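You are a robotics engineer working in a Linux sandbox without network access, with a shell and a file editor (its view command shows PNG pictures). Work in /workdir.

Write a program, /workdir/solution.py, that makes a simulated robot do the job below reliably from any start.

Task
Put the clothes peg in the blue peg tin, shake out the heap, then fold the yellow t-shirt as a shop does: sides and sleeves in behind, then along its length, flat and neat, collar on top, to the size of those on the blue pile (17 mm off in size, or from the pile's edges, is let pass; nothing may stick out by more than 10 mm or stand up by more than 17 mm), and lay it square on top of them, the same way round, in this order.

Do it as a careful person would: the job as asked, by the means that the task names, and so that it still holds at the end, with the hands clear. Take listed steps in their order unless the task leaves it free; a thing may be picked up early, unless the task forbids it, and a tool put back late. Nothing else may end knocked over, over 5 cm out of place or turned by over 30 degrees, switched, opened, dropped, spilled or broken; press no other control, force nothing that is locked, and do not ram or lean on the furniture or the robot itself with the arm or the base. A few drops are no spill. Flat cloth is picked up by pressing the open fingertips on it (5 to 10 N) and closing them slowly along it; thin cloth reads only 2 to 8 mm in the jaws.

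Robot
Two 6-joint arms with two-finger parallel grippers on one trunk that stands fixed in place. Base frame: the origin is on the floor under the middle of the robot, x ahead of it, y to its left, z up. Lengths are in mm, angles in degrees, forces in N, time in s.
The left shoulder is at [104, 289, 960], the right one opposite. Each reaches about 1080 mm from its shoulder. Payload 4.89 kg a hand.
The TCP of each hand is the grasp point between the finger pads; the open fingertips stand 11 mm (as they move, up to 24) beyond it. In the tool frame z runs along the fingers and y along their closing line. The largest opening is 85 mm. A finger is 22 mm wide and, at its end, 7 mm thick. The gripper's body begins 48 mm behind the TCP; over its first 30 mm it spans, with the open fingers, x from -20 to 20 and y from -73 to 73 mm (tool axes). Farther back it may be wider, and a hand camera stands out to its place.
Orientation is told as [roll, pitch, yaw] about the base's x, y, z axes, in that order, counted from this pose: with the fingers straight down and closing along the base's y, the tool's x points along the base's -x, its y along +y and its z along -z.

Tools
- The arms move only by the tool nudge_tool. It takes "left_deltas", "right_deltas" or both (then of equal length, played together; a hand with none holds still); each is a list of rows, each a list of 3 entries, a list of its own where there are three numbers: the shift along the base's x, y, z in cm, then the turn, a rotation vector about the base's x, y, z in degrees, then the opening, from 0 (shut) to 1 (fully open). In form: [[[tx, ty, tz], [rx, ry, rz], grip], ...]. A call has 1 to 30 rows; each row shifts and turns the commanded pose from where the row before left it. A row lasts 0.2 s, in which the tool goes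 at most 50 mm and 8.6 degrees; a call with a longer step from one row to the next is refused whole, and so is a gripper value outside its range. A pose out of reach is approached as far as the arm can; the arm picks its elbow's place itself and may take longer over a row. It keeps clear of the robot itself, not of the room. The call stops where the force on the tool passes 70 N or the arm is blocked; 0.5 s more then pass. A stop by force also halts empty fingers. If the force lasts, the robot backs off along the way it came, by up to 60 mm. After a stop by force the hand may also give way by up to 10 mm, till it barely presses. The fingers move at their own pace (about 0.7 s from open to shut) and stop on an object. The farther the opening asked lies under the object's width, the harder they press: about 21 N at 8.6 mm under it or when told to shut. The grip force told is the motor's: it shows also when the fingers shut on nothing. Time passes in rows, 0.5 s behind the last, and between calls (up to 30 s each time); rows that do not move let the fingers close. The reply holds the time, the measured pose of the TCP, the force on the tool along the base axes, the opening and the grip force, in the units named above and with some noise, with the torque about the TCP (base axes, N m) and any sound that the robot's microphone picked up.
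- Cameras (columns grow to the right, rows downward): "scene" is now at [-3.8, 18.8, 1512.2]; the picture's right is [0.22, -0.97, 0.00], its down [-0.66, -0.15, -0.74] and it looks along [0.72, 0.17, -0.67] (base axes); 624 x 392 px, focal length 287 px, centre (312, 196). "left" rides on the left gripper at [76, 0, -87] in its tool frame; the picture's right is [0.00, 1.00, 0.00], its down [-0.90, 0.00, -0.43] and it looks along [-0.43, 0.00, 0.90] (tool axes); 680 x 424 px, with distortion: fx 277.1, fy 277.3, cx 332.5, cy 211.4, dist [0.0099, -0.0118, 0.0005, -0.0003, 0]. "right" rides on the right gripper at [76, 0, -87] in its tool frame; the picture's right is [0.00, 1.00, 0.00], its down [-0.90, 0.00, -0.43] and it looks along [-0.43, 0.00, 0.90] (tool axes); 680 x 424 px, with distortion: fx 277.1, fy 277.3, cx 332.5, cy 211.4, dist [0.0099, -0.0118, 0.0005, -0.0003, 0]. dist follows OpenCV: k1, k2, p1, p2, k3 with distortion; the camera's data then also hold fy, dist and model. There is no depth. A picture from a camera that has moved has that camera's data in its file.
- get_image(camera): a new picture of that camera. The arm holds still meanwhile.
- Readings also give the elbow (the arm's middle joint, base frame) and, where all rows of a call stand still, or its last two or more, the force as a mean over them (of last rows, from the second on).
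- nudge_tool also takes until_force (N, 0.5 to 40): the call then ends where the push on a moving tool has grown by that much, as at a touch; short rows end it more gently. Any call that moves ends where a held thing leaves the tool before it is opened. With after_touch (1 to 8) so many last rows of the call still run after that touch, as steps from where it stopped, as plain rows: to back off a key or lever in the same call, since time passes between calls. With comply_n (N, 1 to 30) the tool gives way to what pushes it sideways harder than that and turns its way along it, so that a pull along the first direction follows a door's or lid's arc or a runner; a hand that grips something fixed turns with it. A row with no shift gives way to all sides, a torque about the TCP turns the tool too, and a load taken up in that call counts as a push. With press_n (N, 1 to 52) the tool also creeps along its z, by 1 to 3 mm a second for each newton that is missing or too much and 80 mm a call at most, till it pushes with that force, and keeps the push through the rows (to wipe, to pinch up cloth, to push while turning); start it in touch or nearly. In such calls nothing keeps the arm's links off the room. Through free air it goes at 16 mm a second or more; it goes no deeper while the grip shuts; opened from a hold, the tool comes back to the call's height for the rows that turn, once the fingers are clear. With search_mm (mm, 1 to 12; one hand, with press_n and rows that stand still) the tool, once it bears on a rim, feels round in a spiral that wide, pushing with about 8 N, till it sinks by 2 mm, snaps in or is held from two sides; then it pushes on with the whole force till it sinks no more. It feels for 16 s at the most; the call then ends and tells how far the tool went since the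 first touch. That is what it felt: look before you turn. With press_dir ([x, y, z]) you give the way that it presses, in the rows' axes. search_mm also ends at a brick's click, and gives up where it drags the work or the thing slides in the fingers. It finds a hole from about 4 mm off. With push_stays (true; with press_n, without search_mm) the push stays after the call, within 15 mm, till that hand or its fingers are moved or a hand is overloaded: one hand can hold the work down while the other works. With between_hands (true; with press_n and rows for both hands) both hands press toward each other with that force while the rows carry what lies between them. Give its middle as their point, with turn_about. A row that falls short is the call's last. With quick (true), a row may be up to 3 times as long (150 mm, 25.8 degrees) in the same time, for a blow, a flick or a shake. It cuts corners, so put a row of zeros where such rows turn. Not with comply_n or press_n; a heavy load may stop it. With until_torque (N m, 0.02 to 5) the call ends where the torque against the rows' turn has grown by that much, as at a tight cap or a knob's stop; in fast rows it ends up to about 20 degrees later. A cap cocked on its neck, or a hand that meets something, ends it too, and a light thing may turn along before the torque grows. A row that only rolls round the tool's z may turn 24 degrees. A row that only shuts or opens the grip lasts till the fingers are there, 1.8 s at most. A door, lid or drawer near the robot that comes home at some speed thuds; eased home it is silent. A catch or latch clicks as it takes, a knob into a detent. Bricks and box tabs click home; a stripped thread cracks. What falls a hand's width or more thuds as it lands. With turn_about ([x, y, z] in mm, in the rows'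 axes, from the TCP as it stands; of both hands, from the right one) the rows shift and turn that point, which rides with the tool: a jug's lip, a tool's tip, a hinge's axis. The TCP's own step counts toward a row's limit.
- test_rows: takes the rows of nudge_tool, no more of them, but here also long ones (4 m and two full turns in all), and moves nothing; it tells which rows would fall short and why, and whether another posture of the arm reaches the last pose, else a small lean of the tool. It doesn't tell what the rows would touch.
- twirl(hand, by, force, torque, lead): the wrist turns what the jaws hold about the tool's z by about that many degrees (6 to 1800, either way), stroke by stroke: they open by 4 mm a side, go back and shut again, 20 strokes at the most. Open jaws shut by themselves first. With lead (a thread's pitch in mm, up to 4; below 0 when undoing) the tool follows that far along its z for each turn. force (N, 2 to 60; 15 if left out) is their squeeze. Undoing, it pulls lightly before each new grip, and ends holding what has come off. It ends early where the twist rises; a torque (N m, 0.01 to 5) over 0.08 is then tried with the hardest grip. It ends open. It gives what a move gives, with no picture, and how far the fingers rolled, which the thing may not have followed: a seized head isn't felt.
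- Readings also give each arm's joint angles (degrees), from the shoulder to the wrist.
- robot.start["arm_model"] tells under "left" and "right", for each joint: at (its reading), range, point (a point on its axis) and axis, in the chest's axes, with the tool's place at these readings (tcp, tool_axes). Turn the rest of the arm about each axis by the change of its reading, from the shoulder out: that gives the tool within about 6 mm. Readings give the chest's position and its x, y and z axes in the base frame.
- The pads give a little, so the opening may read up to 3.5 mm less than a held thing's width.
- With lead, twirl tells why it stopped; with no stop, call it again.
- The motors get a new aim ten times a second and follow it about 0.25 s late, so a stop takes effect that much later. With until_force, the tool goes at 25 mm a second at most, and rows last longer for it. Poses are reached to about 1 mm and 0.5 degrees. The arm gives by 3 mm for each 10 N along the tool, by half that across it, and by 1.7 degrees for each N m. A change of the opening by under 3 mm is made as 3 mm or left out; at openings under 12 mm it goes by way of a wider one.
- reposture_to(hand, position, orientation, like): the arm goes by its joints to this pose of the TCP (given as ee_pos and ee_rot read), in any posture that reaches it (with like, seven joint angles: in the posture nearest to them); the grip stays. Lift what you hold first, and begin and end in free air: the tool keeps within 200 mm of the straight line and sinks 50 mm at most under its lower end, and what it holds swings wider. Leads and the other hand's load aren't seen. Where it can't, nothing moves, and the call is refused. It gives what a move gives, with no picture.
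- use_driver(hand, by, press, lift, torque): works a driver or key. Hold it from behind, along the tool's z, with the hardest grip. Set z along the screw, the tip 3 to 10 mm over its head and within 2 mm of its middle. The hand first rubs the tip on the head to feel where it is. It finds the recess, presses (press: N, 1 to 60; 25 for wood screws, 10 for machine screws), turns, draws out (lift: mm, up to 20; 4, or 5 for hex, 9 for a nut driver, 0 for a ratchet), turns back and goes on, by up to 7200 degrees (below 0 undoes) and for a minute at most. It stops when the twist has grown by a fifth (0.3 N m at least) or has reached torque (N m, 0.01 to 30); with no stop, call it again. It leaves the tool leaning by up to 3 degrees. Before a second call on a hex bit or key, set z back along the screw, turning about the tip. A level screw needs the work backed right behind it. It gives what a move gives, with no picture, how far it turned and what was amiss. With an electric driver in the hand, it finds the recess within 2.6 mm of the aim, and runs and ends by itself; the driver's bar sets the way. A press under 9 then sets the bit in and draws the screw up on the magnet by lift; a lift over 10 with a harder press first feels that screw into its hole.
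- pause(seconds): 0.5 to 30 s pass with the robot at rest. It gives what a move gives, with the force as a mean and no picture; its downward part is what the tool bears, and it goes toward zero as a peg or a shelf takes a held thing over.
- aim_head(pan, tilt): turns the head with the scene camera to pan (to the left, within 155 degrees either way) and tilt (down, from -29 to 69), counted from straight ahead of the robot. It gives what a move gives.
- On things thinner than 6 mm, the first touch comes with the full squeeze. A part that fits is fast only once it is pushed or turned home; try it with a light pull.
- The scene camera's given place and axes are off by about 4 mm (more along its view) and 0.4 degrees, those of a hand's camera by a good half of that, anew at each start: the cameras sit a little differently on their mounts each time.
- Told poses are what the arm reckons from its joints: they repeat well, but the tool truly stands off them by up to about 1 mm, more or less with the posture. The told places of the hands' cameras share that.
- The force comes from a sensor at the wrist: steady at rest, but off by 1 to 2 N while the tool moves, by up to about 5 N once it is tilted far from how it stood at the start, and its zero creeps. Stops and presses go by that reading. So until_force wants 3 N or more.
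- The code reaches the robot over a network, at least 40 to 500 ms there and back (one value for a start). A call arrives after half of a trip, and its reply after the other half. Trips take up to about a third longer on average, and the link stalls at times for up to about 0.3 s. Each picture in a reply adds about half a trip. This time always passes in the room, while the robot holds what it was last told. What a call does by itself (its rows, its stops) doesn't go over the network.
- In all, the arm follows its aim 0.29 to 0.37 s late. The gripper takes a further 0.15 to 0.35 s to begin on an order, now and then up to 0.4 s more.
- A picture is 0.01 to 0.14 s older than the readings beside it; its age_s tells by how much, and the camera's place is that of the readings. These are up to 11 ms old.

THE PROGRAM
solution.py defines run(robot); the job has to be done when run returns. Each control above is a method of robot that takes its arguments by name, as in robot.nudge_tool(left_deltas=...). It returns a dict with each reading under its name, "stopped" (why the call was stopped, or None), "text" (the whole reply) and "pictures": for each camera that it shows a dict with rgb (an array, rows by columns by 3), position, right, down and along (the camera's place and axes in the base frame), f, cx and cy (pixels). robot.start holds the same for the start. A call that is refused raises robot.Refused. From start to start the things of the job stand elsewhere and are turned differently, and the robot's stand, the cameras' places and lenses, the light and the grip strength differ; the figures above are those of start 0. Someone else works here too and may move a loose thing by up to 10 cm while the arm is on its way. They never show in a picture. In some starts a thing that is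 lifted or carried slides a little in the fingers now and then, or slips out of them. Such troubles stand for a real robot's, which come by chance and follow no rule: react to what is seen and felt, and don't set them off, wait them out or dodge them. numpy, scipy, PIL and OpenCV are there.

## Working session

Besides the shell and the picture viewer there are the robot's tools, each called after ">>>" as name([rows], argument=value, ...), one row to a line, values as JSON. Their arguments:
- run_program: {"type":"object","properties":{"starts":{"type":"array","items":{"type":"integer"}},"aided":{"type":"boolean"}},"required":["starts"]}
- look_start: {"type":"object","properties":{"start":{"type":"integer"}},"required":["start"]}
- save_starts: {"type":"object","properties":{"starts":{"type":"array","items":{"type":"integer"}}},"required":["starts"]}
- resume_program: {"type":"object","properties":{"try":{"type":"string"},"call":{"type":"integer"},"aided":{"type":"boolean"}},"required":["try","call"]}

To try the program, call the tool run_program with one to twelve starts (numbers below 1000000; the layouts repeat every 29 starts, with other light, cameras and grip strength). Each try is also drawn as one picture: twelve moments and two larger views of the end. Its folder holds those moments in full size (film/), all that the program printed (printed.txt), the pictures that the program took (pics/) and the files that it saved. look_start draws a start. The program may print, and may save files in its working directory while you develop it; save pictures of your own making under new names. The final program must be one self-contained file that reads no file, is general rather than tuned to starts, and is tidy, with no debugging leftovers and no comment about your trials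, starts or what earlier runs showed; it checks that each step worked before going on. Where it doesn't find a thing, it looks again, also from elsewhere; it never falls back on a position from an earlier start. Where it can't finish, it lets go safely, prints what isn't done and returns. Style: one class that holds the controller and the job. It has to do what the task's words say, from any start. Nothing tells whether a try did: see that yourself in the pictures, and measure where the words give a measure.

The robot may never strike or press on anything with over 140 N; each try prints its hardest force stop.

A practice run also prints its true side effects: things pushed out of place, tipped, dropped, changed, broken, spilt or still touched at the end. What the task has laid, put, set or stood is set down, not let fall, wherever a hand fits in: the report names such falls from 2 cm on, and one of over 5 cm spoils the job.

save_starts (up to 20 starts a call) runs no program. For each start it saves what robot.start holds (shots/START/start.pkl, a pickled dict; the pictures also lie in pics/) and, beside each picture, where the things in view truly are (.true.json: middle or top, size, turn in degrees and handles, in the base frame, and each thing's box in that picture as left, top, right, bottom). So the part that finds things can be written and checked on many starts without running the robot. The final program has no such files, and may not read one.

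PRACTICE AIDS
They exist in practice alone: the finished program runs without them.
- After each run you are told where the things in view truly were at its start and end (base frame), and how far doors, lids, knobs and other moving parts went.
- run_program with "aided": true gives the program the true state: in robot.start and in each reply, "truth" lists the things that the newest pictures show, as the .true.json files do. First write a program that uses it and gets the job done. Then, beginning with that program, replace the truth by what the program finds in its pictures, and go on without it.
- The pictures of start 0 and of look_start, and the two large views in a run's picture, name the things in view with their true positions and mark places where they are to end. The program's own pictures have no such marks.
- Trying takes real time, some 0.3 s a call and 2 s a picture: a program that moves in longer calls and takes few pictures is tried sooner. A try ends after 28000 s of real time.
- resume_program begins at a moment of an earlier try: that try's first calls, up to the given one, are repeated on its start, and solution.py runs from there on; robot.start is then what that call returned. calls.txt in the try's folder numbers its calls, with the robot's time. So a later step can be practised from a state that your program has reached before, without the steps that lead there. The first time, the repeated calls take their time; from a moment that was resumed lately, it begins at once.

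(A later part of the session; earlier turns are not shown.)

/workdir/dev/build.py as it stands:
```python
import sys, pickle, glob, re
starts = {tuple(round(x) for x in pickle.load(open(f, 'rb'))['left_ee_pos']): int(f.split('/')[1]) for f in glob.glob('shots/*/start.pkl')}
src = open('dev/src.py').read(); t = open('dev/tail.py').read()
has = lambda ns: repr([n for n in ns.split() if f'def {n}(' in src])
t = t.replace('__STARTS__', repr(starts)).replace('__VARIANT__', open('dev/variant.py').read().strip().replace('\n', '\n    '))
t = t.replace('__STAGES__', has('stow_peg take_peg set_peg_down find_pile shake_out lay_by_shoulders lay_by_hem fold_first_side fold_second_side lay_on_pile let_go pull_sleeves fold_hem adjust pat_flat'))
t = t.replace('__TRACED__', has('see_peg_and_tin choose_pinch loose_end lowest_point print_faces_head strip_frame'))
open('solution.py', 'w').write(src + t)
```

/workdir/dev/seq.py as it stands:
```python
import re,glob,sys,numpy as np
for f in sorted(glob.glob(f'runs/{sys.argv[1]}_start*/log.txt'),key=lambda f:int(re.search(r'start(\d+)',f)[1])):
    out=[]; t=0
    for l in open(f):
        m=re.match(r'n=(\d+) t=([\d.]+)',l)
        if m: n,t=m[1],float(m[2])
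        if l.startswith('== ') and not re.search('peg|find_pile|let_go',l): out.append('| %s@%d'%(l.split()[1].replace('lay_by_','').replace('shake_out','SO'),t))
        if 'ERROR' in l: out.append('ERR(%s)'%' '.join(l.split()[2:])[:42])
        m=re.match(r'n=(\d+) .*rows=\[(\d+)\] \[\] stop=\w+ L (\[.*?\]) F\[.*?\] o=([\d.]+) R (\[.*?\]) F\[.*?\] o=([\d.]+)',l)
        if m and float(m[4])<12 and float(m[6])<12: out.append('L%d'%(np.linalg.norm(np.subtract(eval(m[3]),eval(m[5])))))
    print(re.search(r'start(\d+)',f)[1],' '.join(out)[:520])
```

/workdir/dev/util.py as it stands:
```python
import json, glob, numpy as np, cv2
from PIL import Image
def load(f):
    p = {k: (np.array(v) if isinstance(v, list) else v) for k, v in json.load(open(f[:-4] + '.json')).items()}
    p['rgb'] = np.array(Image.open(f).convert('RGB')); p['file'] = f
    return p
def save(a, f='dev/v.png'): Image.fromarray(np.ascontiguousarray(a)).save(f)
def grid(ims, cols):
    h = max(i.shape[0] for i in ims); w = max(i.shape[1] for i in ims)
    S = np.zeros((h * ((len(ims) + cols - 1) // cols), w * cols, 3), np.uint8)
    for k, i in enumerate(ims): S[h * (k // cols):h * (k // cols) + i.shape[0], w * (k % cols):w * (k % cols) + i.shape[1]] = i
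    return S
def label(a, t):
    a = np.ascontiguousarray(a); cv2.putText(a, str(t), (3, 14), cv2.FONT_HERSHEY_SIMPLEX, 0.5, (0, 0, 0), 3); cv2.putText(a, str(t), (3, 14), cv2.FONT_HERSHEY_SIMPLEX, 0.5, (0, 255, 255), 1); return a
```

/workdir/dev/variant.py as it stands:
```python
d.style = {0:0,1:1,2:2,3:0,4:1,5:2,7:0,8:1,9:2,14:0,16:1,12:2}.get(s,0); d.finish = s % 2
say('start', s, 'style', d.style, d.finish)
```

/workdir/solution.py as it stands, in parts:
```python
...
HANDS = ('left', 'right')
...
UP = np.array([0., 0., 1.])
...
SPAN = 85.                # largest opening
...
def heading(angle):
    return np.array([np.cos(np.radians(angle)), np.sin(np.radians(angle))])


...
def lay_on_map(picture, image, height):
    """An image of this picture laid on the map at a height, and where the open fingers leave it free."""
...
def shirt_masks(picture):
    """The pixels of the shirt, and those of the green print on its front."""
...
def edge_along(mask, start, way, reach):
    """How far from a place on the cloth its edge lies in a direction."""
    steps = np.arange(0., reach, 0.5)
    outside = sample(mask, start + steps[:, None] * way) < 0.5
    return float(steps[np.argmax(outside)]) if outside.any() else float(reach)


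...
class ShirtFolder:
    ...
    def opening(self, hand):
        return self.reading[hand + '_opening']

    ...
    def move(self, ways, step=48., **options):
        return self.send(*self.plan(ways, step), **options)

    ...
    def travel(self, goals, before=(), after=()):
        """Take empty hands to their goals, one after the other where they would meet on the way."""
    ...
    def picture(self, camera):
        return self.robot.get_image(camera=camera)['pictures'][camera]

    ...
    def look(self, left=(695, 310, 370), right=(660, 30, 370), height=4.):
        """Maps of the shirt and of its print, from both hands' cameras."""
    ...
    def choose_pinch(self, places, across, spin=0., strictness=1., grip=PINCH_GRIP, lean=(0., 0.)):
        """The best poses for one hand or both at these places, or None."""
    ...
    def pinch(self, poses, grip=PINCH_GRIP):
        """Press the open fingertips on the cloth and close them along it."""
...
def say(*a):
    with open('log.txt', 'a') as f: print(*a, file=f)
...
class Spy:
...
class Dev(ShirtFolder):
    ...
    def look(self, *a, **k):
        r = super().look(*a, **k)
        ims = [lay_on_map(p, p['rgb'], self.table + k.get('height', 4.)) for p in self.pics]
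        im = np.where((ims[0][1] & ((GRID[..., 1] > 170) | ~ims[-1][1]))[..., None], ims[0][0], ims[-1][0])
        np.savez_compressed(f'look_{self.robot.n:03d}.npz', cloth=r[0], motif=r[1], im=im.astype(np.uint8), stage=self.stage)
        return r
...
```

```bash
cd /workdir && python dev/seq.py 013; cat dev/looks.py; ls runs/013_start2 runs/013_start2/film
```

```text
0 | SO@31 L450 | shoulders@76 | hem@108 ERR(a move was cut short: out of reach)
1 | SO@27 L457 | hem@72 | hem@102 | shoulders@143 ERR(a move was cut short: out of reach)
2 | SO@25 L436 | hem@66 | hem@98 | shoulders@138 | fold_first_side@165 | fold_second_side@191 | fold_hem@208 | lay_on_pile@226
3 | SO@30 L430 | hem@78 | hem@112 | hem@153 | shoulders@182 ERR(a move was cut short: out of reach)
4 | SO@28 L440 | hem@79 | hem@116 | hem@151 | shoulders@184 ERR(a move was cut short: out of reach)
5 | SO@30 L439 | shoulders@75 | hem@109 | hem@142 | hem@173 | SO@201 L444 | shoulders@252 | hem@285 ERR(a move was cut short: out of reach)
7 | SO@26 L437 | hem@67 ERR(the cloth is out of reach) | hem@69 ERR(the cloth is out of reach) | hem@71 ERR(the cloth is out of reach) | SO@73 L367 L444 | shoulders@130 | hem@158 ERR(the cloth is out of reach) | hem@161 ERR(the cloth is out of reach) | hem@163 ERR(the cloth is out of reach) | SO@165 L477 | shoulders@205 | hem@240 ERR(the cloth is out of reach) | hem@242 | shoulders@270 ERR(a move was cut short: out of reach)
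8 | SO@24 L437 | shoulders@67 | hem@101 ERR(the cloth is out of reach) | hem@103 ERR(the cloth is out of reach) | hem@106 ERR(the cloth is out of reach) | SO@108 L447 | hem@155 | hem@194 | hem@231 | shoulders@260 ERR(a move was cut short: out of reach)
9 | SO@29 L451 | shoulders@78 | SO@110 L468 | shoulders@157 | hem@194 | hem@235 | shoulders@267 | fold_first_side@299
11 | SO@34 L445 | hem@75 | shoulders@109 | hem@147 | shoulders@176 | SO@201 L449 | SO@247 L462 | shoulders@291
12 | SO@27 L461 | shoulders@73 | hem@100 ERR(the cloth is out of reach) | hem@103 ERR(the cloth is out of reach) | hem@106 ERR(the cloth is out of reach) | SO@108 L479 | shoulders@153 | hem@184 ERR(the cloth is out of reach) | hem@187 ERR(the cloth is out of reach) | hem@190 ERR(the cloth is out of reach) | SO@193 L468 | shoulders@236 | hem@272 | fold_first_side@299
15 | SO@30 L301 L308 L342 L327 L316 ERR(no two far ends of the shirt were caught) | SO@155 L362 L206 L368 | hem@250 | hem@286
import sys,re; sys.path.insert(0,'/workdir')
exec(open('dev/util.py').read())
run=sys.argv[1]; starts=sys.argv[2].split(','); first=int(sys.argv[3]) if len(sys.argv)>3 else 1; sc=float(sys.argv[4]) if len(sys.argv)>4 else .8; cols=int(sys.argv[5]) if len(sys.argv)>5 else 7
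rows=[]
for s in starts:
    last=None
    for f in sorted(glob.glob(f'runs/{run}_start{s}/look_*.npz'))[first:]:
        z=np.load(f); im=z['im'].astype(np.float32); im=np.clip(im*min(2.2,200/np.median(im[z['cloth']][:,0])),0,255).astype(np.uint8); im[~z['cloth']]//=2
        same=last is not None and (last^z['cloth']).sum()<150; last=z['cloth']
        if same: continue
        im=cv2.resize(im[20:310,240:580][::-1,::-1],None,fx=sc,fy=sc,interpolation=cv2.INTER_AREA)
        rows.append(label(im,f"{s} {f[-7:-4]} {str(z['stage']).replace('lay_by_','').replace('fold_','')[:8]}"))
save(grid(rows,cols))
runs/013_start2:
calls.txt
film
film.png
log.txt
look_019.npz
look_038.npz
look_051.npz
look_064.npz
look_077.npz
look_090.npz
look_096.npz
look_102.npz
look_114.npz
pics
printed.txt
solution.py

runs/013_start2/film:
00_0s.png
01_17s.png
02_39s.png
03_59s.png
04_77s.png
05_93s.png
06_118s.png
07_139s.png
08_165s.png
09_191s.png
10_236s.png
11_254s.png
```

```bash
cd /workdir && python dev/looks.py 013 2,9,12 1 0.8 7; for s in 0 1 3 4 5 7 8; do echo "--- $s"; grep -B6 "ERROR.*cut short" runs/013_start$s/log.txt | cut -c1-420 | tail -5; done
```

```text
--- 0
n=52 t=116.7 real=818 rows=[3, 3] ['press_n', 'press_dir'] stop=None L [890.1, 33.7, 767.7] F[-0.8, -0.3, 6.2] o=4.5 R [655.3, 102.5, 767.7] F[1.1, -0.1, 6.1] o=4.8 
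n=53 t=118.8 real=845 rows=[15, 15] [] stop=None L [875.9, 40.4, 805.8] F[-1.6, -1.6, -0.1] o=3.9 R [648.4, 92.0, 810.0] F[-0.3, 2.0, -0.7] o=4.5 left hand out of reach, approached as far as the arm can: row 5 (row 5: the arm would meet the other arm; short by 4.0 mm and 3.0 degrees)
    LAG left 400
    LAG right 389
   ERROR lay_by_hem a move was cut short: out of reach
--- 1
n=65 t=149.4 real=1043 rows=[3, 3] ['press_n', 'press_dir'] stop=None L [927.7, 303.4, 766.5] F[-0.2, -0.9, 7.5] o=3.1 R [681.6, 284.3, 770.1] F[-1.2, -0.7, 6.3] o=2.8 
n=66 t=151.5 real=1071 rows=[14, 14] [] stop=None L [908.7, 306.3, 811.8] F[1.1, 1.6, 0.7] o=3.1 R [682.0, 272.9, 817.5] F[-0.2, 0.1, 0.1] o=2.5 left hand out of reach, approached as far as the arm can: row 6 (row 6: the arm would meet the other arm; short by 7.0 mm and 6.0 degrees)
    LAG left 389
    LAG right 376
   ERROR lay_by_shoulders a move was cut short: out of reach
--- 3
n=77 t=194.0 real=1371 rows=[3, 3] ['press_n', 'press_dir'] stop=None L [914.9, 291.3, 766.8] F[-1.0, 0.3, 7.6] o=6.8 R [670.4, 272.8, 767.2] F[-0.5, -1.2, 7.6] o=3.6 
n=78 t=196.2 real=1396 rows=[14, 14] [] stop=None L [895.3, 294.2, 811.9] F[0.4, -0.8, 0.9] o=3.6 R [668.2, 259.8, 815.7] F[0.5, 0.8, -2.6] o=3.6 left hand out of reach, approached as far as the arm can: row 6 (row 6: the arm would meet the other arm; short by 6.0 mm and 5.0 degrees)
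    LAG left 383
    LAG right 372
   ERROR lay_by_shoulders a move was cut short: out of reach
--- 4
n=76 t=194.9 real=1407 rows=[3, 3] ['press_n', 'press_dir'] stop=None L [912.5, 283.2, 765.7] F[-0.7, -0.7, 6.2] o=5.2 R [666.9, 280.7, 767.2] F[-1.1, -1.6, 8.4] o=4.0 
n=77 t=197.1 real=1432 rows=[14, 14] [] stop=None L [895.0, 286.2, 809.2] F[-1.4, 0.1, 1.4] o=4.4 R [665.7, 267.9, 816.0] F[-0.1, 0.1, -0.6] o=4.0 left hand out of reach, approached as far as the arm can: row 6 (row 6: the arm would meet the other arm; short by 9.0 mm and 5.0 degrees)
    LAG left 384
    LAG right 373
   ERROR lay_by_shoulders a move was cut short: out of reach
--- 5
n=120 t=292.0 real=2266 rows=[3, 3] ['press_n', 'press_dir'] stop=None L [977.8, 323.5, 767.9] F[-0.4, -1.1, 6.2] o=2.7 R [688.3, 346.0, 768.3] F[-0.9, -0.1, 7.8] o=3.9 
n=121 t=294.0 real=2284 rows=[14, 14] [] stop=None L [962.8, 326.3, 809.0] F[-1.3, 0.6, -0.9] o=2.7 R [689.6, 339.5, 810.4] F[0.1, -0.9, -1.4] o=3.9 left hand out of reach, approached as far as the arm can: row 5 (row 5: the arm would meet the other arm; short by 11.0 mm and 5.0 degrees) | right hand out of reach, approached as far as the arm can:
    LAG left 434
    LAG right 436
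   ERROR lay_by_hem a move was cut short: out of reach
--- 7
n=151 t=277.3 real=2414 rows=[3, 3] ['press_n', 'press_dir'] stop=None L [911.1, 326.2, 765.2] F[-1.2, -1.4, 7.1] o=3.2 R [659.6, 318.0, 768.1] F[0.6, -0.7, 7.0] o=3.2 
n=152 t=279.3 real=2432 rows=[15, 15] [] stop=None L [892.9, 328.1, 809.7] F[0.6, 0.1, -0.6] o=3.2 R [663.9, 306.5, 813.2] F[-0.3, -0.1, -0.2] o=3.2 left hand out of reach, approached as far as the arm can: row 6 (row 6: the arm would meet the other arm; short by 9.0 mm and 6.0 degrees) | right hand out of reach, approached as far as the arm can: 
    LAG left 401
    LAG right 393
   ERROR lay_by_shoulders a move was cut short: out of reach
--- 8
n=122 t=270.5 real=2069 rows=[3, 3] ['press_n', 'press_dir'] stop=None L [923.0, 296.3, 768.6] F[0.1, -0.5, 7.0] o=6.4 R [673.4, 300.9, 767.9] F[-0.3, -0.5, 6.8] o=3.6 
n=123 t=273.1 real=2099 rows=[14, 14] [] stop=None L [904.3, 299.1, 809.5] F[0.1, 1.9, -0.6] o=4.4 R [675.3, 289.0, 810.3] F[2.8, 1.3, 0.4] o=3.2 left hand out of reach, approached as far as the arm can: row 6 (row 6: the arm would meet the other arm; short by 9.0 mm and 3.0 degrees) | right hand out of reach, approached as far as the arm can: 
    LAG left 390
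    LAG right 387
   ERROR lay_by_shoulders a move was cut short: out of reach
```

View /workdir/dev/v.png

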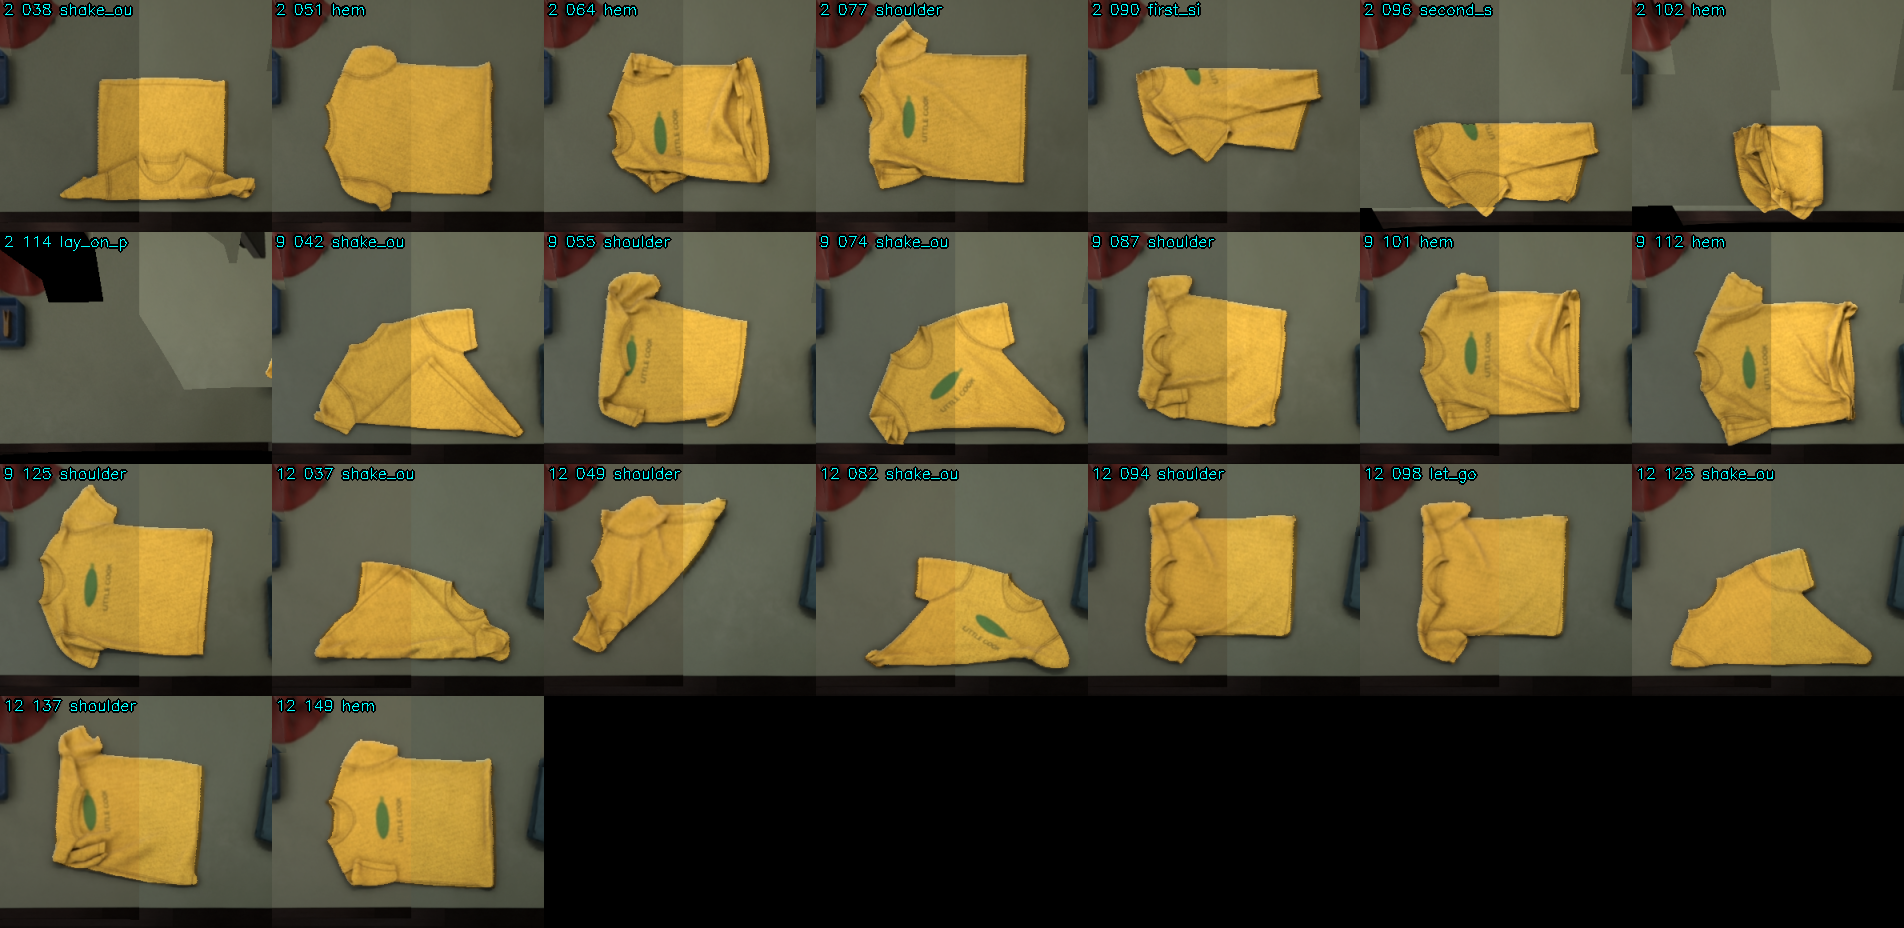

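```bash
cd /workdir && grep -n "" runs/013_start2/log.txt | sed -n '/fold_first_side/,$p' | cut -c1-260 | head -70; ls runs/013_start2/pics | tail -30; cat dev/sheet.py
```

```text
90:== fold_first_side [[953.9, 386.9, 70.6], [[664.9, 2.5], [981.8, -5.0]]] {}
91:    choose_pinch -> {'left': [849.2, 374.0, 741.0, -91.4, -0.0, -0.0], 'right': [735.7, 18.9, 741.0, 88.6, 0.0, 0.0]}
92:n=78 t=169.8 real=1285 rows=[16, 16] [] stop=None L [849.3, 375.0, 765.9] F[-0.7, 0.1, 1.9] o=34.4 R [735.4, 18.3, 765.3] F[-1.0, -0.7, 6.2] o=33.6 
93:n=79 t=171.7 real=1301 rows=[3, 3] ['press_n', 'press_dir'] stop=None L [849.7, 374.8, 766.4] F[-2.1, 0.0, 7.5] o=2.9 R [736.4, 18.3, 766.2] F[1.5, 1.5, 7.6] o=3.2 
94:n=80 t=175.0 real=1332 rows=[13, 13] [] stop=None L [800.8, 317.1, 1130.5] F[0.5, 0.4, -1.7] o=2.9 R [748.0, -42.2, 1131.3] F[3.1, 2.4, -0.3] o=3.2 
95:n=81 t=175.9 real=1339 rows=[1, 1] [] stop=None L [801.2, 322.3, 1131.4] F[-0.3, 0.0, -1.6] o=2.9 R [747.2, -47.8, 1131.8] F[2.7, 2.3, 0.1] o=3.2 
96:n=82 t=176.8 real=1345 rows=[1, 1] [] stop=None L [802.7, 328.7, 1131.2] F[-0.6, -0.6, -1.6] o=2.9 R [745.5, -54.1, 1131.6] F[2.7, 2.5, 0.2] o=3.2 
97:n=83 t=177.7 real=1350 rows=[1, 1] [] stop=None L [803.2, 334.1, 1131.1] F[-0.5, -1.0, -1.8] o=2.9 R [744.9, -59.4, 1131.0] F[3.0, 3.2, 0.3] o=3.2 
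98:n=84 t=178.5 real=1356 rows=[1, 1] [] stop=None L [803.6, 339.8, 1130.9] F[-0.5, -1.9, -1.6] o=2.9 R [744.4, -65.9, 1131.6] F[3.1, 4.5, -0.1] o=3.2 
99:n=85 t=180.6 real=1371 rows=[7, 7] ['quick'] stop=None L [803.4, 337.3, 1131.4] F[-0.4, -0.7, -1.1] o=2.9 R [744.8, -62.2, 1131.6] F[3.3, 2.9, 0.3] o=3.2 
100:n=87 t=186.9 real=1428 rows=[24, 24] [] stop=None L [929.6, 362.6, 774.1] F[-0.4, -0.1, -0.4] o=38.8 R [929.0, -34.0, 774.4] F[1.1, 0.7, 0.3] o=38.0 
101:n=88 t=191.0 real=1437 rows=[17, 17] [] stop=None L [691.7, 310.9, 1132.1] F[0.0, -0.6, -1.1] o=85.1 R [656.5, 29.5, 1131.8] F[0.8, 0.5, -0.8] o=85.1 
102:    TRUTH 89 {'camera': 'left'} {'corners': [[753.0, 340.0, 752.0], [743.0, 4.0, 747.0], [942.0, -56.0, 747.0], [933.0, 396.0, 743.0]], 'top_z': 768.0, 'own_corners': [[875.0, -66.0, 742.0], [785.0, 10.0, 742.0], [755.0, 316.0, 745.0], [719.0, 229.0, 746.0
103:== fold_second_side ['#'] {}
104:    choose_pinch -> {'left': [758.8, 295.7, 741.0, -90.7, -0.0, -0.0], 'right': [761.2, 23.8, 741.0, 89.3, 0.0, 0.0]}
105:n=91 t=195.1 real=1450 rows=[15, 15] [] stop=None L [757.6, 295.4, 766.2] F[-1.2, -0.1, 4.7] o=25.3 R [760.4, 23.3, 767.1] F[-0.3, -0.3, 6.0] o=26.0 
106:n=92 t=201.2 real=1522 rows=[3, 3] ['press_n', 'press_dir'] stop=None L [758.2, 295.6, 766.8] F[1.0, 0.2, 5.9] o=3.6 R [760.9, 23.6, 767.6] F[0.6, -0.2, 8.0] o=2.5 
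107:n=93 t=205.1 real=1563 rows=[13, 13] [] stop=None L [621.4, 281.7, 775.2] F[-0.2, 0.0, -0.2] o=29.3 R [629.2, 9.5, 774.8] F[0.6, 0.0, -0.4] o=29.3 
108:n=94 t=208.6 real=1574 rows=[14, 14] [] stop=None L [725.8, 311.3, 1092.0] F[-0.3, 0.0, -0.7] o=85.1 R [685.3, 29.1, 1092.0] F[0.3, 0.1, -0.4] o=85.1 
109:    TRUTH 95 {'camera': 'left'} {'corners': [[631.0, 341.0, 750.0], [609.0, -4.0, 746.0], [811.0, -61.0, 753.0], [795.0, 383.0, 743.0]], 'top_z': 764.0, 'own_corners': [[737.0, -79.0, 742.0], [651.0, -5.0, 742.0], [616.0, 304.0, 747.0], [581.0, 218.0, 742.
110:    strip_frame -> [704.5, 379.5, 91.8]
111:== fold_hem ['#', [704.5, 379.5, 91.8]] {}
112:    choose_pinch -> {'left': [777.6, -44.4, 744.0, 1.8, 0.0, 0.0], 'right': [664.1, 0.1, 748.2, 1.8, -28.0, -0.9]}
113:    GAP 5
114:n=97 t=212.3 real=1587 rows=[13, 13] [] stop=None L [776.5, -43.7, 767.8] F[-0.1, -0.9, 1.0] o=34.4 R [651.2, -0.6, 769.0] F[0.9, 2.2, 0.4] o=34.4 
115:n=98 t=218.4 real=1657 rows=[3, 3] ['press_n', 'press_dir'] stop=None L [776.5, -43.2, 768.2] F[0.0, 1.0, 6.5] o=4.4 R [651.5, 0.2, 768.8] F[1.1, 2.1, 7.2] o=6.1 
116:n=99 t=224.6 real=1721 rows=[25, 25] [] stop=None L [775.0, 225.2, 783.3] F[-0.2, 0.3, 0.1] o=30.0 R [653.2, 159.2, 784.5] F[0.6, -0.3, 0.3] o=30.0 
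117:    GAP 9
118:n=100 t=226.8 real=1739 rows=[8, 8] [] stop=None L [727.1, 269.9, 1041.4] F[-0.3, 0.2, -0.6] o=85.1 R [686.3, 8.7, 1042.3] F[0.6, 0.8, -0.4] o=85.1 
119:    TRUTH 101 {'camera': 'left'} {'corners': [[616.0, 224.0, 751.0], [611.0, 42.0, 751.0], [790.0, 44.0, 754.0], [790.0, 263.0, 743.0]], 'top_z': 792.0, 'own_corners': [[737.0, 196.0, 776.0], [639.0, 129.0, 766.0], [604.0, 197.0, 748.0], [570.0, 106.0, 732
120:    strip_frame -> [712.4, 271.8, 83.5]
121:== lay_on_pile ['#', [712.4, 271.8, 83.5]] {}
122:    choose_pinch -> {'left': [759.4, 224.2, 750.2, -6.5, 27.8, -3.2], 'right': [648.1, 236.8, 746.0, -6.5, 0.0, -0.0]}
123:n=103 t=229.9 real=1752 rows=[10, 10] [] stop=None L [770.3, 222.3, 772.8] F[-1.8, 0.7, 8.3] o=47.7 R [647.4, 236.3, 768.7] F[0.5, 0.3, 0.2] o=47.1 
124:n=104 t=232.6 real=1790 rows=[3, 3] ['press_n', 'press_dir'] stop=None L [770.4, 222.6, 773.4] F[-1.7, 0.2, 5.3] o=3.6 R [647.5, 235.5, 766.4] F[0.0, -1.0, 7.3] o=3.2 
125:n=105 t=236.4 real=1840 rows=[15, 15] [] stop=None L [739.5, 52.0, 1011.3] F[-1.2, -0.3, -0.9] o=3.6 R [620.0, 55.2, 1009.3] F[2.1, 1.2, -0.5] o=3.2 
126:n=107 t=243.6 real=1978 rows=[30, 30] [] stop=None L [864.0, -223.3, 845.4] F[-1.6, -0.2, -1.7] o=3.6 R [862.4, -345.7, 848.7] F[0.5, 0.5, 0.0] o=3.2 
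127:n=108 t=244.8 real=1995 rows=[2, 2] [] stop=None L [877.9, -224.0, 825.2] F[-2.3, 0.1, -1.5] o=3.6 R [877.6, -346.6, 829.2] F[0.3, 1.1, -0.3] o=3.2 
128:n=109 t=247.3 real=2022 rows=[5] [] stop=None L [809.3, -164.8, 904.5] F[-1.4, 0.2, -1.8] o=38.4 R [877.4, -346.2, 829.3] F[0.4, 0.6, 0.2] o=3.2 
129:n=110 t=248.4 real=2035 rows=[2] [] stop=None L [809.3, -165.1, 904.5] F[-1.9, 0.0, -1.8] o=38.4 R [896.1, -359.3, 823.6] F[0.2, 0.4, -0.1] o=3.2 
130:n=111 t=249.8 real=2050 rows=[1] [] stop=None L [809.4, -165.1, 904.4] F[-1.9, 0.0, -1.8] o=38.4 R [896.2, -359.3, 823.2] F[0.4, 0.2, 0.1] o=38.0 
131:n=112 t=253.6 real=2059 rows=[15, 15] [] stop=None L [697.4, 99.7, 1132.8] F[-0.8, 0.3, -0.7] o=84.7 R [851.7, -299.0, 1062.2] F[0.8, 0.0, -0.7] o=84.7 
132:    TRUTH 113 {'camera': 'left'} {'corners': [[767.0, -336.0, 795.0], [876.0, -410.0, 779.0], [927.0, -204.0, 784.0], [756.0, -168.0, 835.0]], 'top_z': 850.0, 'own_corners': [[919.0, -243.0, 783.0], [762.0, -189.0, 763.0], [872.0, -403.0, 780.0], [799.0, -
133:pile [[834.0, -299.3, -4.0], 175.18, 212.11]
082_left.json
082_left.png
083_right.json
083_right.png
093_scene.json
093_scene.png
097_left.json
097_left.png
098_right.json
098_right.png
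108_scene.json
108_scene.png
112_left.json
112_left.png
113_right.json
113_right.png
119_left.json
119_left.png
120_right.json
120_right.png
127_left.json
127_left.png
128_right.json
128_right.png
133_scene.json
133_scene.png
141_left.json
141_left.png
142_right.json
142_right.png
import sys
from PIL import Image, ImageDraw
out=sys.argv[1]; cols=int(sys.argv[2]); sc=float(sys.argv[3]); fs=sys.argv[4:]
ims=[Image.open(f).convert('RGB') for f in fs]
w=int(max(i.width for i in ims)*sc); h=int(max(i.height for i in ims)*sc)
S=Image.new('RGB',(w*cols,h*((len(ims)+cols-1)//cols)))
for k,(i,f) in enumerate(zip(ims,fs)):
    i=i.resize((int(i.width*sc),int(i.height*sc)),Image.LANCZOS); ImageDraw.Draw(i).text((3,3),'/'.join(f.split('/')[-3:]).replace('/pics','').replace('runs/',''),fill=(0,255,255))
    S.paste(i,(w*(k%cols),h*(k//cols)))
S.save(out)
```

```bash
cd /workdir && for s in 0 1 2 3 4 5 7 8 9 11 12 15; do echo "--- $s: $(grep -E "^==|press_n" runs/013_start$s/log.txt | sed -E 's/^== ([a-z_]+).*/\1/; s/^n=([0-9]+).* o=([0-9.]+) R.* o=([0-9.]+).*/(\1: \2 \3)/' | grep -vE "peg|pile|let_go" | tr '\n' ' ' | sed 's/lay_by_//g')"; done; python dev/looks.py 013 1,3,4,5,11 1 0.7 8
```

```text
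--- 0: shake_out (22: 2.7 85.2) shoulders (40: 3.6 3.3) hem (52: 4.5 4.8) 
--- 1: shake_out (22: 84.8 2.8) hem (39: 3.1 3.1) hem (52: 3.6 3.9) shoulders (65: 3.1 2.8) 
--- 2: shake_out (22: 84.7 2.5) hem (40: 4.4 3.6) hem (53: 2.9 5.5) shoulders (66: 3.2 3.2) fold_first_side (79: 2.9 3.2) fold_second_side (92: 3.6 2.5) fold_hem (98: 4.4 6.1) (104: 3.6 3.2) 
--- 3: shake_out (22: 85.2 4.0) hem (40: 3.6 3.2) hem (53: 3.6 6.0) hem (65: 3.2 4.8) shoulders (77: 6.8 3.6) 
--- 4: shake_out (22: 85.3 3.1) hem (39: 3.1 4.4) hem (52: 2.3 3.6) hem (65: 6.7 7.1) shoulders (76: 5.2 4.0) 
--- 5: shake_out (24: 2.7 85.2) shoulders (41: 3.3 2.1) hem (54: 5.1 3.9) hem (67: 3.9 6.0) hem (78: 4.8 6.9) shake_out (90: 85.2 3.9) shoulders (108: 2.1 2.7) hem (120: 2.7 3.9) 
--- 7: shake_out (22: 85.1 2.6) hem hem hem shake_out (52: 7.7 85.1) shoulders (80: 3.2 3.8) hem hem hem shake_out (105: 85.1 2.6) shoulders (122: 5.8 2.6) hem hem (139: 3.2 6.7) shoulders (151: 3.2 3.2) 
--- 8: shake_out (22: 2.8 85.2) shoulders (40: 4.4 4.0) hem hem hem shake_out (65: 6.0 85.2) hem (83: 4.8 1.6) hem (97: 3.6 3.2) hem (111: 6.0 4.8) shoulders (122: 6.4 3.6) 
--- 9: shake_out (24: 3.2 85.2) shoulders (44: 2.8 2.8) shake_out (58: 85.2 3.6) shoulders (76: 3.2 2.8) hem (89: 6.0 3.2) hem (103: 5.6 4.4) shoulders (114: 4.4 3.2) fold_first_side     self.move({hand: [{}, {}, dict(grip=0.)] for hand in poses}, press_n=7., press_dir=[0., 0., -1.]) 
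--- 11: shake_out (26: 2.6 85.1) hem (44: 7.3 6.3) shoulders (58: 4.0 7.6) hem (70: 5.0 6.3) shoulders (82: 5.0 6.9) shake_out (95: 3.6 85.1) shake_out (116: 4.0 85.1) shoulders (134: 6.9 5.3) 
--- 12: shake_out (22: 84.8 4.8) shoulders (39: 2.8 5.5) hem hem hem shake_out (64: 3.2 85.2) shoulders (84: 6.0 3.5) hem hem hem shake_out (109: 85.2 3.5) shoulders (127: 4.8 4.8) hem (139: 3.5 3.5) fold_first_side     self.move({hand: [{}, {}, dict(grip=0.)] for hand in poses}, press_n=7., press_dir=[0., 0., -1.]) 
--- 15: shake_out (22: 85.2 2.4) shake_out (79: 4.0 85.2) hem (118: 4.0 2.8) hem (132: 3.2 2.8) 
```

View /workdir/dev/v.png

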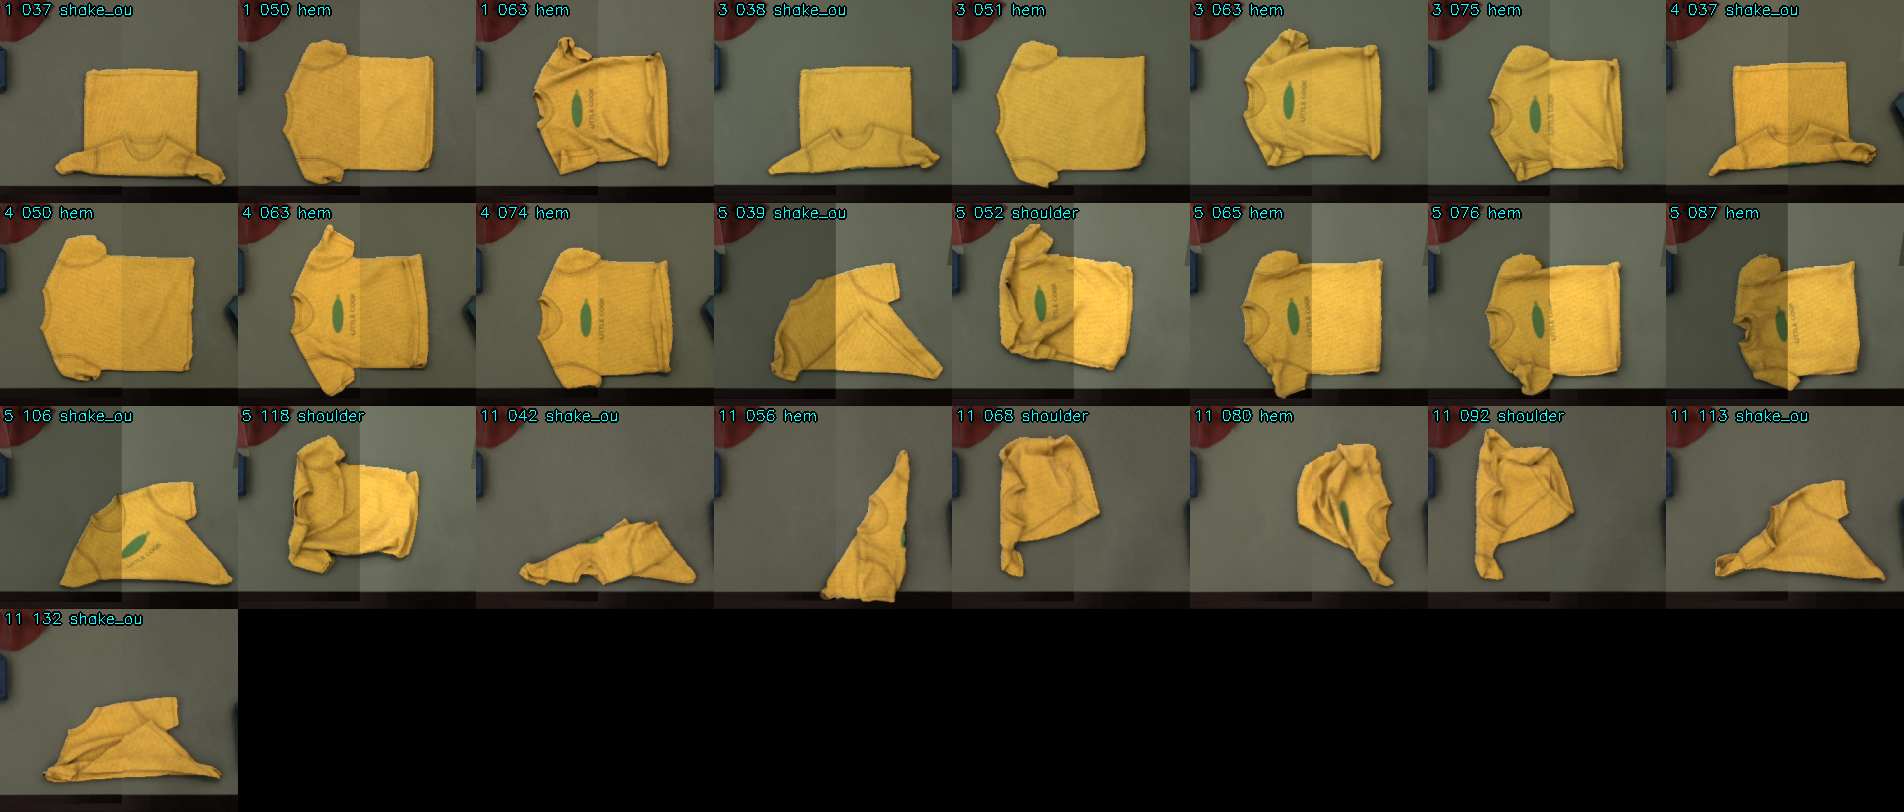

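```bash
cd /workdir
sed -n 45,60p runs/013_start2/calls.txt | cut -c1-150
cat > dev/xb.py <<'EOF'
# build an experiment for resume_program: src + tail + dev/NAME.py (defines exp(d))
import sys, subprocess
subprocess.run([sys.executable, 'dev/build.py'], check=True)
s = open('solution.py').read()
s += '''
class Start(dict):
    pass
def run(robot):
    spy = Spy(robot)
    st = dict(robot.start)
    st.setdefault('chest position', [0, 0, 960.])
    st.setdefault('arm_model', {'left': {'point': [np.array([60., 420, 0])]}, 'right': {'point': [np.array([60., -420, 0])]}})
    spy.start = st
    d = Dev(spy); d.stage = 'exp'; d.limit = 1e9
    for h in HANDS:
        if d.opening(h) < 9: d.grip[h] = 0.
    try: exp(d)
    except Exception as e:
        say(traceback.format_exc()); print('FAILED', d.stage, repr(e)[:200])
''' + open(f'dev/{sys.argv[1]}.py').read()
open('solution.py', 'w').write(s)
compile(s, 'solution.py', 'exec')
EOF
python - <<'EOF'
import pickle
s=pickle.load(open('/workdir/shots/2/start.pkl','rb'))
print(s['chest position'], s['arm_model']['left']['point'][0], s['arm_model']['left']['range'])
EOF
cat > dev/x1.py <<'EOF'
def exp(d):
    T = d.table
    for k, (x, inside, grip, tilt) in enumerate([(945, 12, .4, 0), (890, 20, .6, 0), (835, 4, .4, 0), (780, 25, .4, 0), (900, 25, .3, 50)]):
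        d.travel({'left': dict(at=(x - 30, 30, T + 150), yaw=0., lean=(-15., 0.), grip=1.), 'right': dict(at=(x - 20, -175, T + 75), yaw=90., lean=(0, -35.), grip=1.)})
        p = d.picture('left')
        m, seen = lay_on_map(p, shirt_masks(p)[0], T + 3)
        y = 60 - edge_along(m > .5, np.array([x, 60.]), np.array([0, -1.]), 120)
        say('VARIANT', k, 'edge', y)
        if not tilt:
            d.pinch(d.choose_pinch({'left': (x, y + inside, T + 1)}, 90.), grip)
            d.picture('left')
            d.move({'left': [dict(by=60 * UP)]})
        else:
            d.move({'right': [dict(at=(700, -260, T + 200), yaw=0., lean=0)]})
            # scoop at the near side seam
            xe = 760 - edge_along(d.look(left=(700, 200, 250), right=None)[0], np.array([760, 130.]), np.array([-1, 0.]), 160)
            say('side edge', xe)
            half = grip * SPAN / 2 + 7
            c, s_ = heading(tilt)
            at = np.array([xe - 12 + half * c, 130, T + half * s_])
            d.move({'left': [dict(at=at + 40 * UP, yaw=90., lean=(-tilt, 0.), grip=grip), dict(by=-30 * UP)]})
            d.move({'left': [dict(by=-20 * UP)]}, step=3., until_force=3.)
            d.picture('left')
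            d.move({'left': [dict(by=(38, 0, 0))]}, step=6.)
            d.picture('left')
            d.move({'left': [dict(grip=0., by=(-half * c * .5, 0, -half * s_ * .5))]})
            d.picture('left')
            d.move({'left': [dict(by=60 * UP)]})
        d.picture('left'); d.picture('right')
        d.move({'left': [dict(by=-52 * UP), dict(grip=grip), dict(by=60 * UP)]})
    d.look()
EOF
python dev/xb.py x1
```

```text
45 85.7 s nudge_tool
46 85.8 s get_image
47 92.6 s nudge_tool
48 94.7 s nudge_tool
49 98.9 s nudge_tool
50 99.0 s get_image
51 99.1 s get_image
52 105.1 s nudge_tool
53 111.2 s nudge_tool
54 116.1 s nudge_tool
55 117.0 s nudge_tool
56 117.9 s nudge_tool
57 118.8 s nudge_tool
58 120.8 s nudge_tool
59 120.9 s get_image
60 128.8 s nudge_tool
[0.1, 0.0, 960.0] [60.0, 420.0, 0.0] [[-170.0, 170.0], [-95.0, 112.0], [0.0, 0.0], [2.0, 164.0], [-66.0, 273.0], [-170.0, 170.0], [-175.0, 175.0]]
```

>>> resume_program(try="013_start2", call=51)

```text
start 2: the program ran to its end; ended at 174 s after 55 calls; force stops 0; side effects: none; picture: runs/014_start2/film.png
truly, at the start (base frame, mm): clothes peg middle [784.0, 458.0, 745.0], turned -87.0 degrees; peg tin top [920.0, 540.0, 744.0], turned -90.0 degrees; yellow t-shirt middle [813.0, 54.0, 772.0], its own corners (two of the hem, then the upper outer ends) [[734.0, 50.0, 741.0], [806.0, 59.0, 741.0], [862.0, -44.0, 741.0], [758.0, 131.0, 741.0]], the middle of its top edge [897.0, 32.0, 745.0], 20% lying open
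truly, at the end (base frame, mm): clothes peg middle [920.0, 539.0, 749.0], turned -90.0 degrees; peg tin top [920.0, 540.0, 744.0], turned -90.0 degrees; yellow t-shirt middle [817.0, 127.0, 746.0], its own corners (two of the hem, then the upper outer ends) [[955.0, -98.0, 742.0], [693.0, -70.0, 742.0], [668.0, 177.0, 746.0], [974.0, 221.0, 741.0]], the middle of its top edge [810.0, 322.0, 742.0], 85% lying open
truly, parts that move: pizza box lid flap turns from 90 (shut) to 0 (open) degrees: 0 at the start, 0 to 0 on the way, 0 at the end; pizza box lid turns from 90 (shut) to 0 (open) degrees: 0 at the start, 0 to 0 on the way, 0 at the end; pizza box right lid wing turns from 90 (shut) to 0 (open) degrees: 0 at the start, 0 to 0 on the way, 0 at the end; pizza box left lid wing turns from 90 (shut) to 0 (open) degrees: 0 at the start, 0 to 0 on the way, 0 at the end
```

```bash
cd /workdir; cut -c1-190 runs/014_start2/log.txt | grep -v TRUTH | head -70; ls runs/014_start2/pics/*.png | xargs -n1 basename | tr '\n' ' '; head -3 runs/014_start2/calls.txt
```

```text
n=1 t=102.6 real=4 rows=[13, 13] [] stop=None L [908.2, 30.6, 912.2] F[-0.4, -0.1, -0.5] o=85.1 R [924.4, -188.6, 834.4] F[2.6, -0.4, 0.8] o=85.1 
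VARIANT 0 edge -31.5
    choose_pinch -> {'left': [952.9, -19.5, 745.2, 0.0, -28.0, -0.0]}
n=3 t=105.5 real=13 rows=[6] [] stop=None L [939.8, -17.7, 767.8] F[0.3, -0.4, -0.7] o=34.4 R [924.4, -188.4, 834.7] F[2.8, -0.2, 0.9] o=85.1 
n=4 t=107.2 real=24 rows=[3] ['press_n', 'press_dir'] stop=None L [940.5, -17.4, 767.6] F[-0.1, 2.7, 8.1] o=3.6 R [924.2, -188.3, 834.9] F[2.5, -0.2, 1.1] o=85.1 
n=6 t=108.4 real=32 rows=[2] [] stop=None L [940.2, -17.2, 821.2] F[-0.1, -0.1, -1.4] o=3.6 R [924.5, -188.3, 834.5] F[2.3, -0.4, 0.7] o=85.1 
n=9 t=111.0 real=51 rows=[5] [] stop=None L [939.8, -18.3, 830.4] F[0.3, 0.2, -1.2] o=34.4 R [924.5, -188.4, 834.5] F[2.4, -0.4, 0.7] o=85.1 
n=10 t=112.8 real=53 rows=[3, 3] [] stop=None L [853.5, 29.5, 909.8] F[-0.3, 0.0, -1.2] o=85.1 R [869.5, -188.9, 834.3] F[3.1, -0.5, 1.2] o=85.1 
VARIANT 1 edge -49.5
    choose_pinch -> {'left': [898.7, -29.5, 743.5, -0.0, -16.0, 0.0]}
n=12 t=114.9 real=62 rows=[6] [] stop=None L [891.4, -30.0, 764.7] F[-0.1, 0.1, -0.1] o=51.1 R [869.5, -188.4, 834.6] F[2.7, -0.3, 0.6] o=85.1 
n=13 t=121.0 real=100 rows=[3] ['press_n', 'press_dir'] stop=None L [891.8, -29.3, 767.1] F[0.7, 1.2, 6.8] o=4.4 R [869.4, -188.5, 834.8] F[2.6, -0.4, 0.6] o=85.1 
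n=15 t=122.2 real=109 rows=[2] [] stop=None L [890.8, -29.4, 820.6] F[0.0, 0.0, -1.2] o=4.4 R [869.6, -188.6, 834.4] F[2.8, -0.5, 0.3] o=85.1 
n=18 t=125.1 real=128 rows=[5] [] stop=None L [890.9, -29.5, 829.0] F[-0.1, 0.2, -1.0] o=51.7 R [869.5, -188.5, 834.6] F[3.1, -0.3, 0.7] o=85.1 
n=19 t=126.4 real=129 rows=[3, 3] [] stop=None L [797.8, 29.4, 909.1] F[0.4, -0.4, -1.0] o=85.1 R [814.6, -188.5, 834.7] F[2.9, -0.3, 0.6] o=85.1 
VARIANT 2 edge -60.0
    choose_pinch -> {'left': [841.0, -56.0, 741.6, 0.0, -4.0, -0.0]}
n=21 t=128.4 real=136 rows=[6] [] stop=None L [838.9, -57.0, 765.6] F[-0.7, 0.2, 3.6] o=34.0 R [814.5, -188.1, 835.0] F[2.6, -0.6, 0.3] o=85.1 
n=22 t=130.6 real=153 rows=[3] ['press_n', 'press_dir'] stop=None L [839.4, -56.4, 766.1] F[-0.3, 1.8, 7.6] o=3.2 R [814.4, -188.2, 835.1] F[2.6, -0.5, 0.4] o=85.1 
n=24 t=131.8 real=164 rows=[2] [] stop=None L [838.6, -56.7, 821.4] F[-0.4, 0.6, -0.8] o=3.2 R [814.6, -188.2, 834.8] F[2.5, -0.1, 0.6] o=85.1 
n=27 t=134.3 real=181 rows=[5] [] stop=None L [838.8, -57.0, 829.5] F[0.1, 0.0, -1.4] o=34.0 R [814.7, -188.2, 834.8] F[2.8, -0.1, 0.6] o=85.1 
n=28 t=136.0 real=183 rows=[4, 4] [] stop=None L [743.0, 30.0, 910.9] F[-0.4, -0.1, -1.0] o=85.1 R [759.2, -187.9, 834.4] F[2.7, -0.6, 0.5] o=85.1 
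VARIANT 3 edge -60.0
    choose_pinch -> {'left': [780.0, -35.0, 741.0, -0.0, 0.0, -0.0]}
n=30 t=138.1 real=190 rows=[6] [] stop=None L [779.3, -35.1, 765.3] F[0.1, -0.6, 3.6] o=33.6 R [759.3, -188.1, 834.7] F[3.1, -0.2, 0.4] o=85.1 
n=31 t=144.2 real=231 rows=[3] ['press_n', 'press_dir'] stop=None L [779.9, -35.2, 766.2] F[0.1, 0.7, 7.4] o=4.4 R [759.2, -188.2, 834.8] F[3.0, -0.4, 0.6] o=85.1 
n=33 t=145.3 real=240 rows=[2] [] stop=None L [779.5, -35.0, 822.8] F[-0.3, 0.3, -0.8] o=4.0 R [759.5, -188.2, 834.5] F[3.1, -0.4, 0.5] o=85.1 
n=36 t=147.7 real=255 rows=[5] [] stop=None L [779.4, -35.3, 830.4] F[-0.2, -0.2, -1.0] o=34.0 R [759.5, -188.2, 834.5] F[2.7, -0.4, 0.8] o=85.1 
n=37 t=149.8 real=257 rows=[3, 3] [] stop=None L [863.3, 28.9, 912.4] F[0.2, -0.1, -0.8] o=84.7 R [879.1, -188.4, 834.8] F[2.3, -0.9, 0.4] o=85.1 
VARIANT 4 edge -60.0
n=39 t=153.3 real=260 rows=[13] [] stop=None L [863.3, 29.0, 912.2] F[-0.1, -0.4, -0.6] o=84.7 R [699.6, -259.8, 963.7] F[0.3, 0.0, -0.1] o=85.1 
n=40 t=156.0 real=263 rows=[6] [] stop=None L [697.3, 198.8, 1012.3] F[-0.9, 0.4, 0.2] o=84.7 R [699.6, -259.7, 963.9] F[0.5, 0.2, 0.0] o=85.1 
side edge 662.5
n=42 t=160.8 real=267 rows=[15] [] stop=None L [643.7, 130.4, 779.2] F[0.3, -0.3, -0.9] o=25.6 R [699.6, -259.6, 963.9] F[0.3, 0.0, -0.2] o=85.1 
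n=43 t=162.5 real=269 rows=[7] ['until_force'] stop=stopped in row 6 (left hand): the force on the tool changed by as much as was asked; the commanded pose now lies on the row's line, as far
n=45 t=164.7 real=278 rows=[7] [] stop=None L [682.4, 130.3, 769.9] F[0.0, 0.1, -1.0] o=26.0 R [699.6, -259.6, 963.9] F[0.4, 0.0, 0.0] o=85.1 
n=47 t=166.3 real=288 rows=[1] [] stop=None L [675.8, 129.9, 762.5] F[-0.2, -0.3, -0.6] o=3.2 R [699.6, -259.6, 963.9] F[0.4, -0.1, -0.1] o=85.1 
n=49 t=167.5 real=296 rows=[2] [] stop=None L [675.9, 130.1, 822.1] F[0.0, -0.2, -1.2] o=3.2 R [699.7, -259.5, 963.8] F[0.4, -0.1, -0.2] o=85.1 
n=52 t=170.1 real=313 rows=[5] [] stop=None L [676.0, 130.0, 830.3] F[-0.1, 0.3, -0.8] o=26.0 R [699.8, -259.5, 963.8] F[0.3, 0.2, -0.1] o=85.1 
n=53 t=173.9 real=319 rows=[16, 16] [] stop=None L [692.5, 308.8, 1133.8] F[0.1, 0.1, -0.2] o=85.1 R [657.5, 29.9, 1133.3] F[0.9, -0.4, -0.2] o=85.1 
067_right.png 069_left.png 073_left.png 075_left.png 076_right.png 080_left.png 084_left.png 086_left.png 087_right.png 090_left.png 094_left.png 096_left.png 097_right.png 101_left.png 105_left.png 107_left.png 108_right.png 111_left.png 115_left.png 119_left.png 121_left.png 123_left.png 125_left.png 126_right.png 130_left.png 131_right.png 1 2.1 s nudge_tool
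2 2.1 s get_image
3 3.9 s nudge_tool
```

```bash
cd /workdir && cat > dev/crop.py <<'EOF'
import sys
from PIL import Image, ImageDraw
# crop.py DIR cols scale x0,y0,x1,y1 names...
d=sys.argv[1]; cols=int(sys.argv[2]); sc=float(sys.argv[3]); box=tuple(map(int,sys.argv[4].split(',')))
import glob
fs=[glob.glob(f'runs/{d}/pics/{int(n):03d}_*.png')[0] for n in sys.argv[5:]]
ims=[Image.open(f).convert('RGB').crop(box) for f in fs]
w=int(ims[0].width*sc); h=int(ims[0].height*sc)
S=Image.new('RGB',(w*cols,h*((len(ims)+cols-1)//cols)))
for k,(i,f) in enumerate(zip(ims,fs)):
    i=i.resize((w,h),Image.LANCZOS); ImageDraw.Draw(i).text((3,3),f.split('/')[-1],fill=(0,255,255)); S.paste(i,(w*(k%cols),h*(k//cols)))
S.save('dev/v.png')
EOF
python dev/crop.py 014_start2 4 1.0 130,60,550,360 69 73 75 76 80 84 86 87 90 94 96 97 101 105 107 108 119 121 123 125
```

```text
(no output)
```

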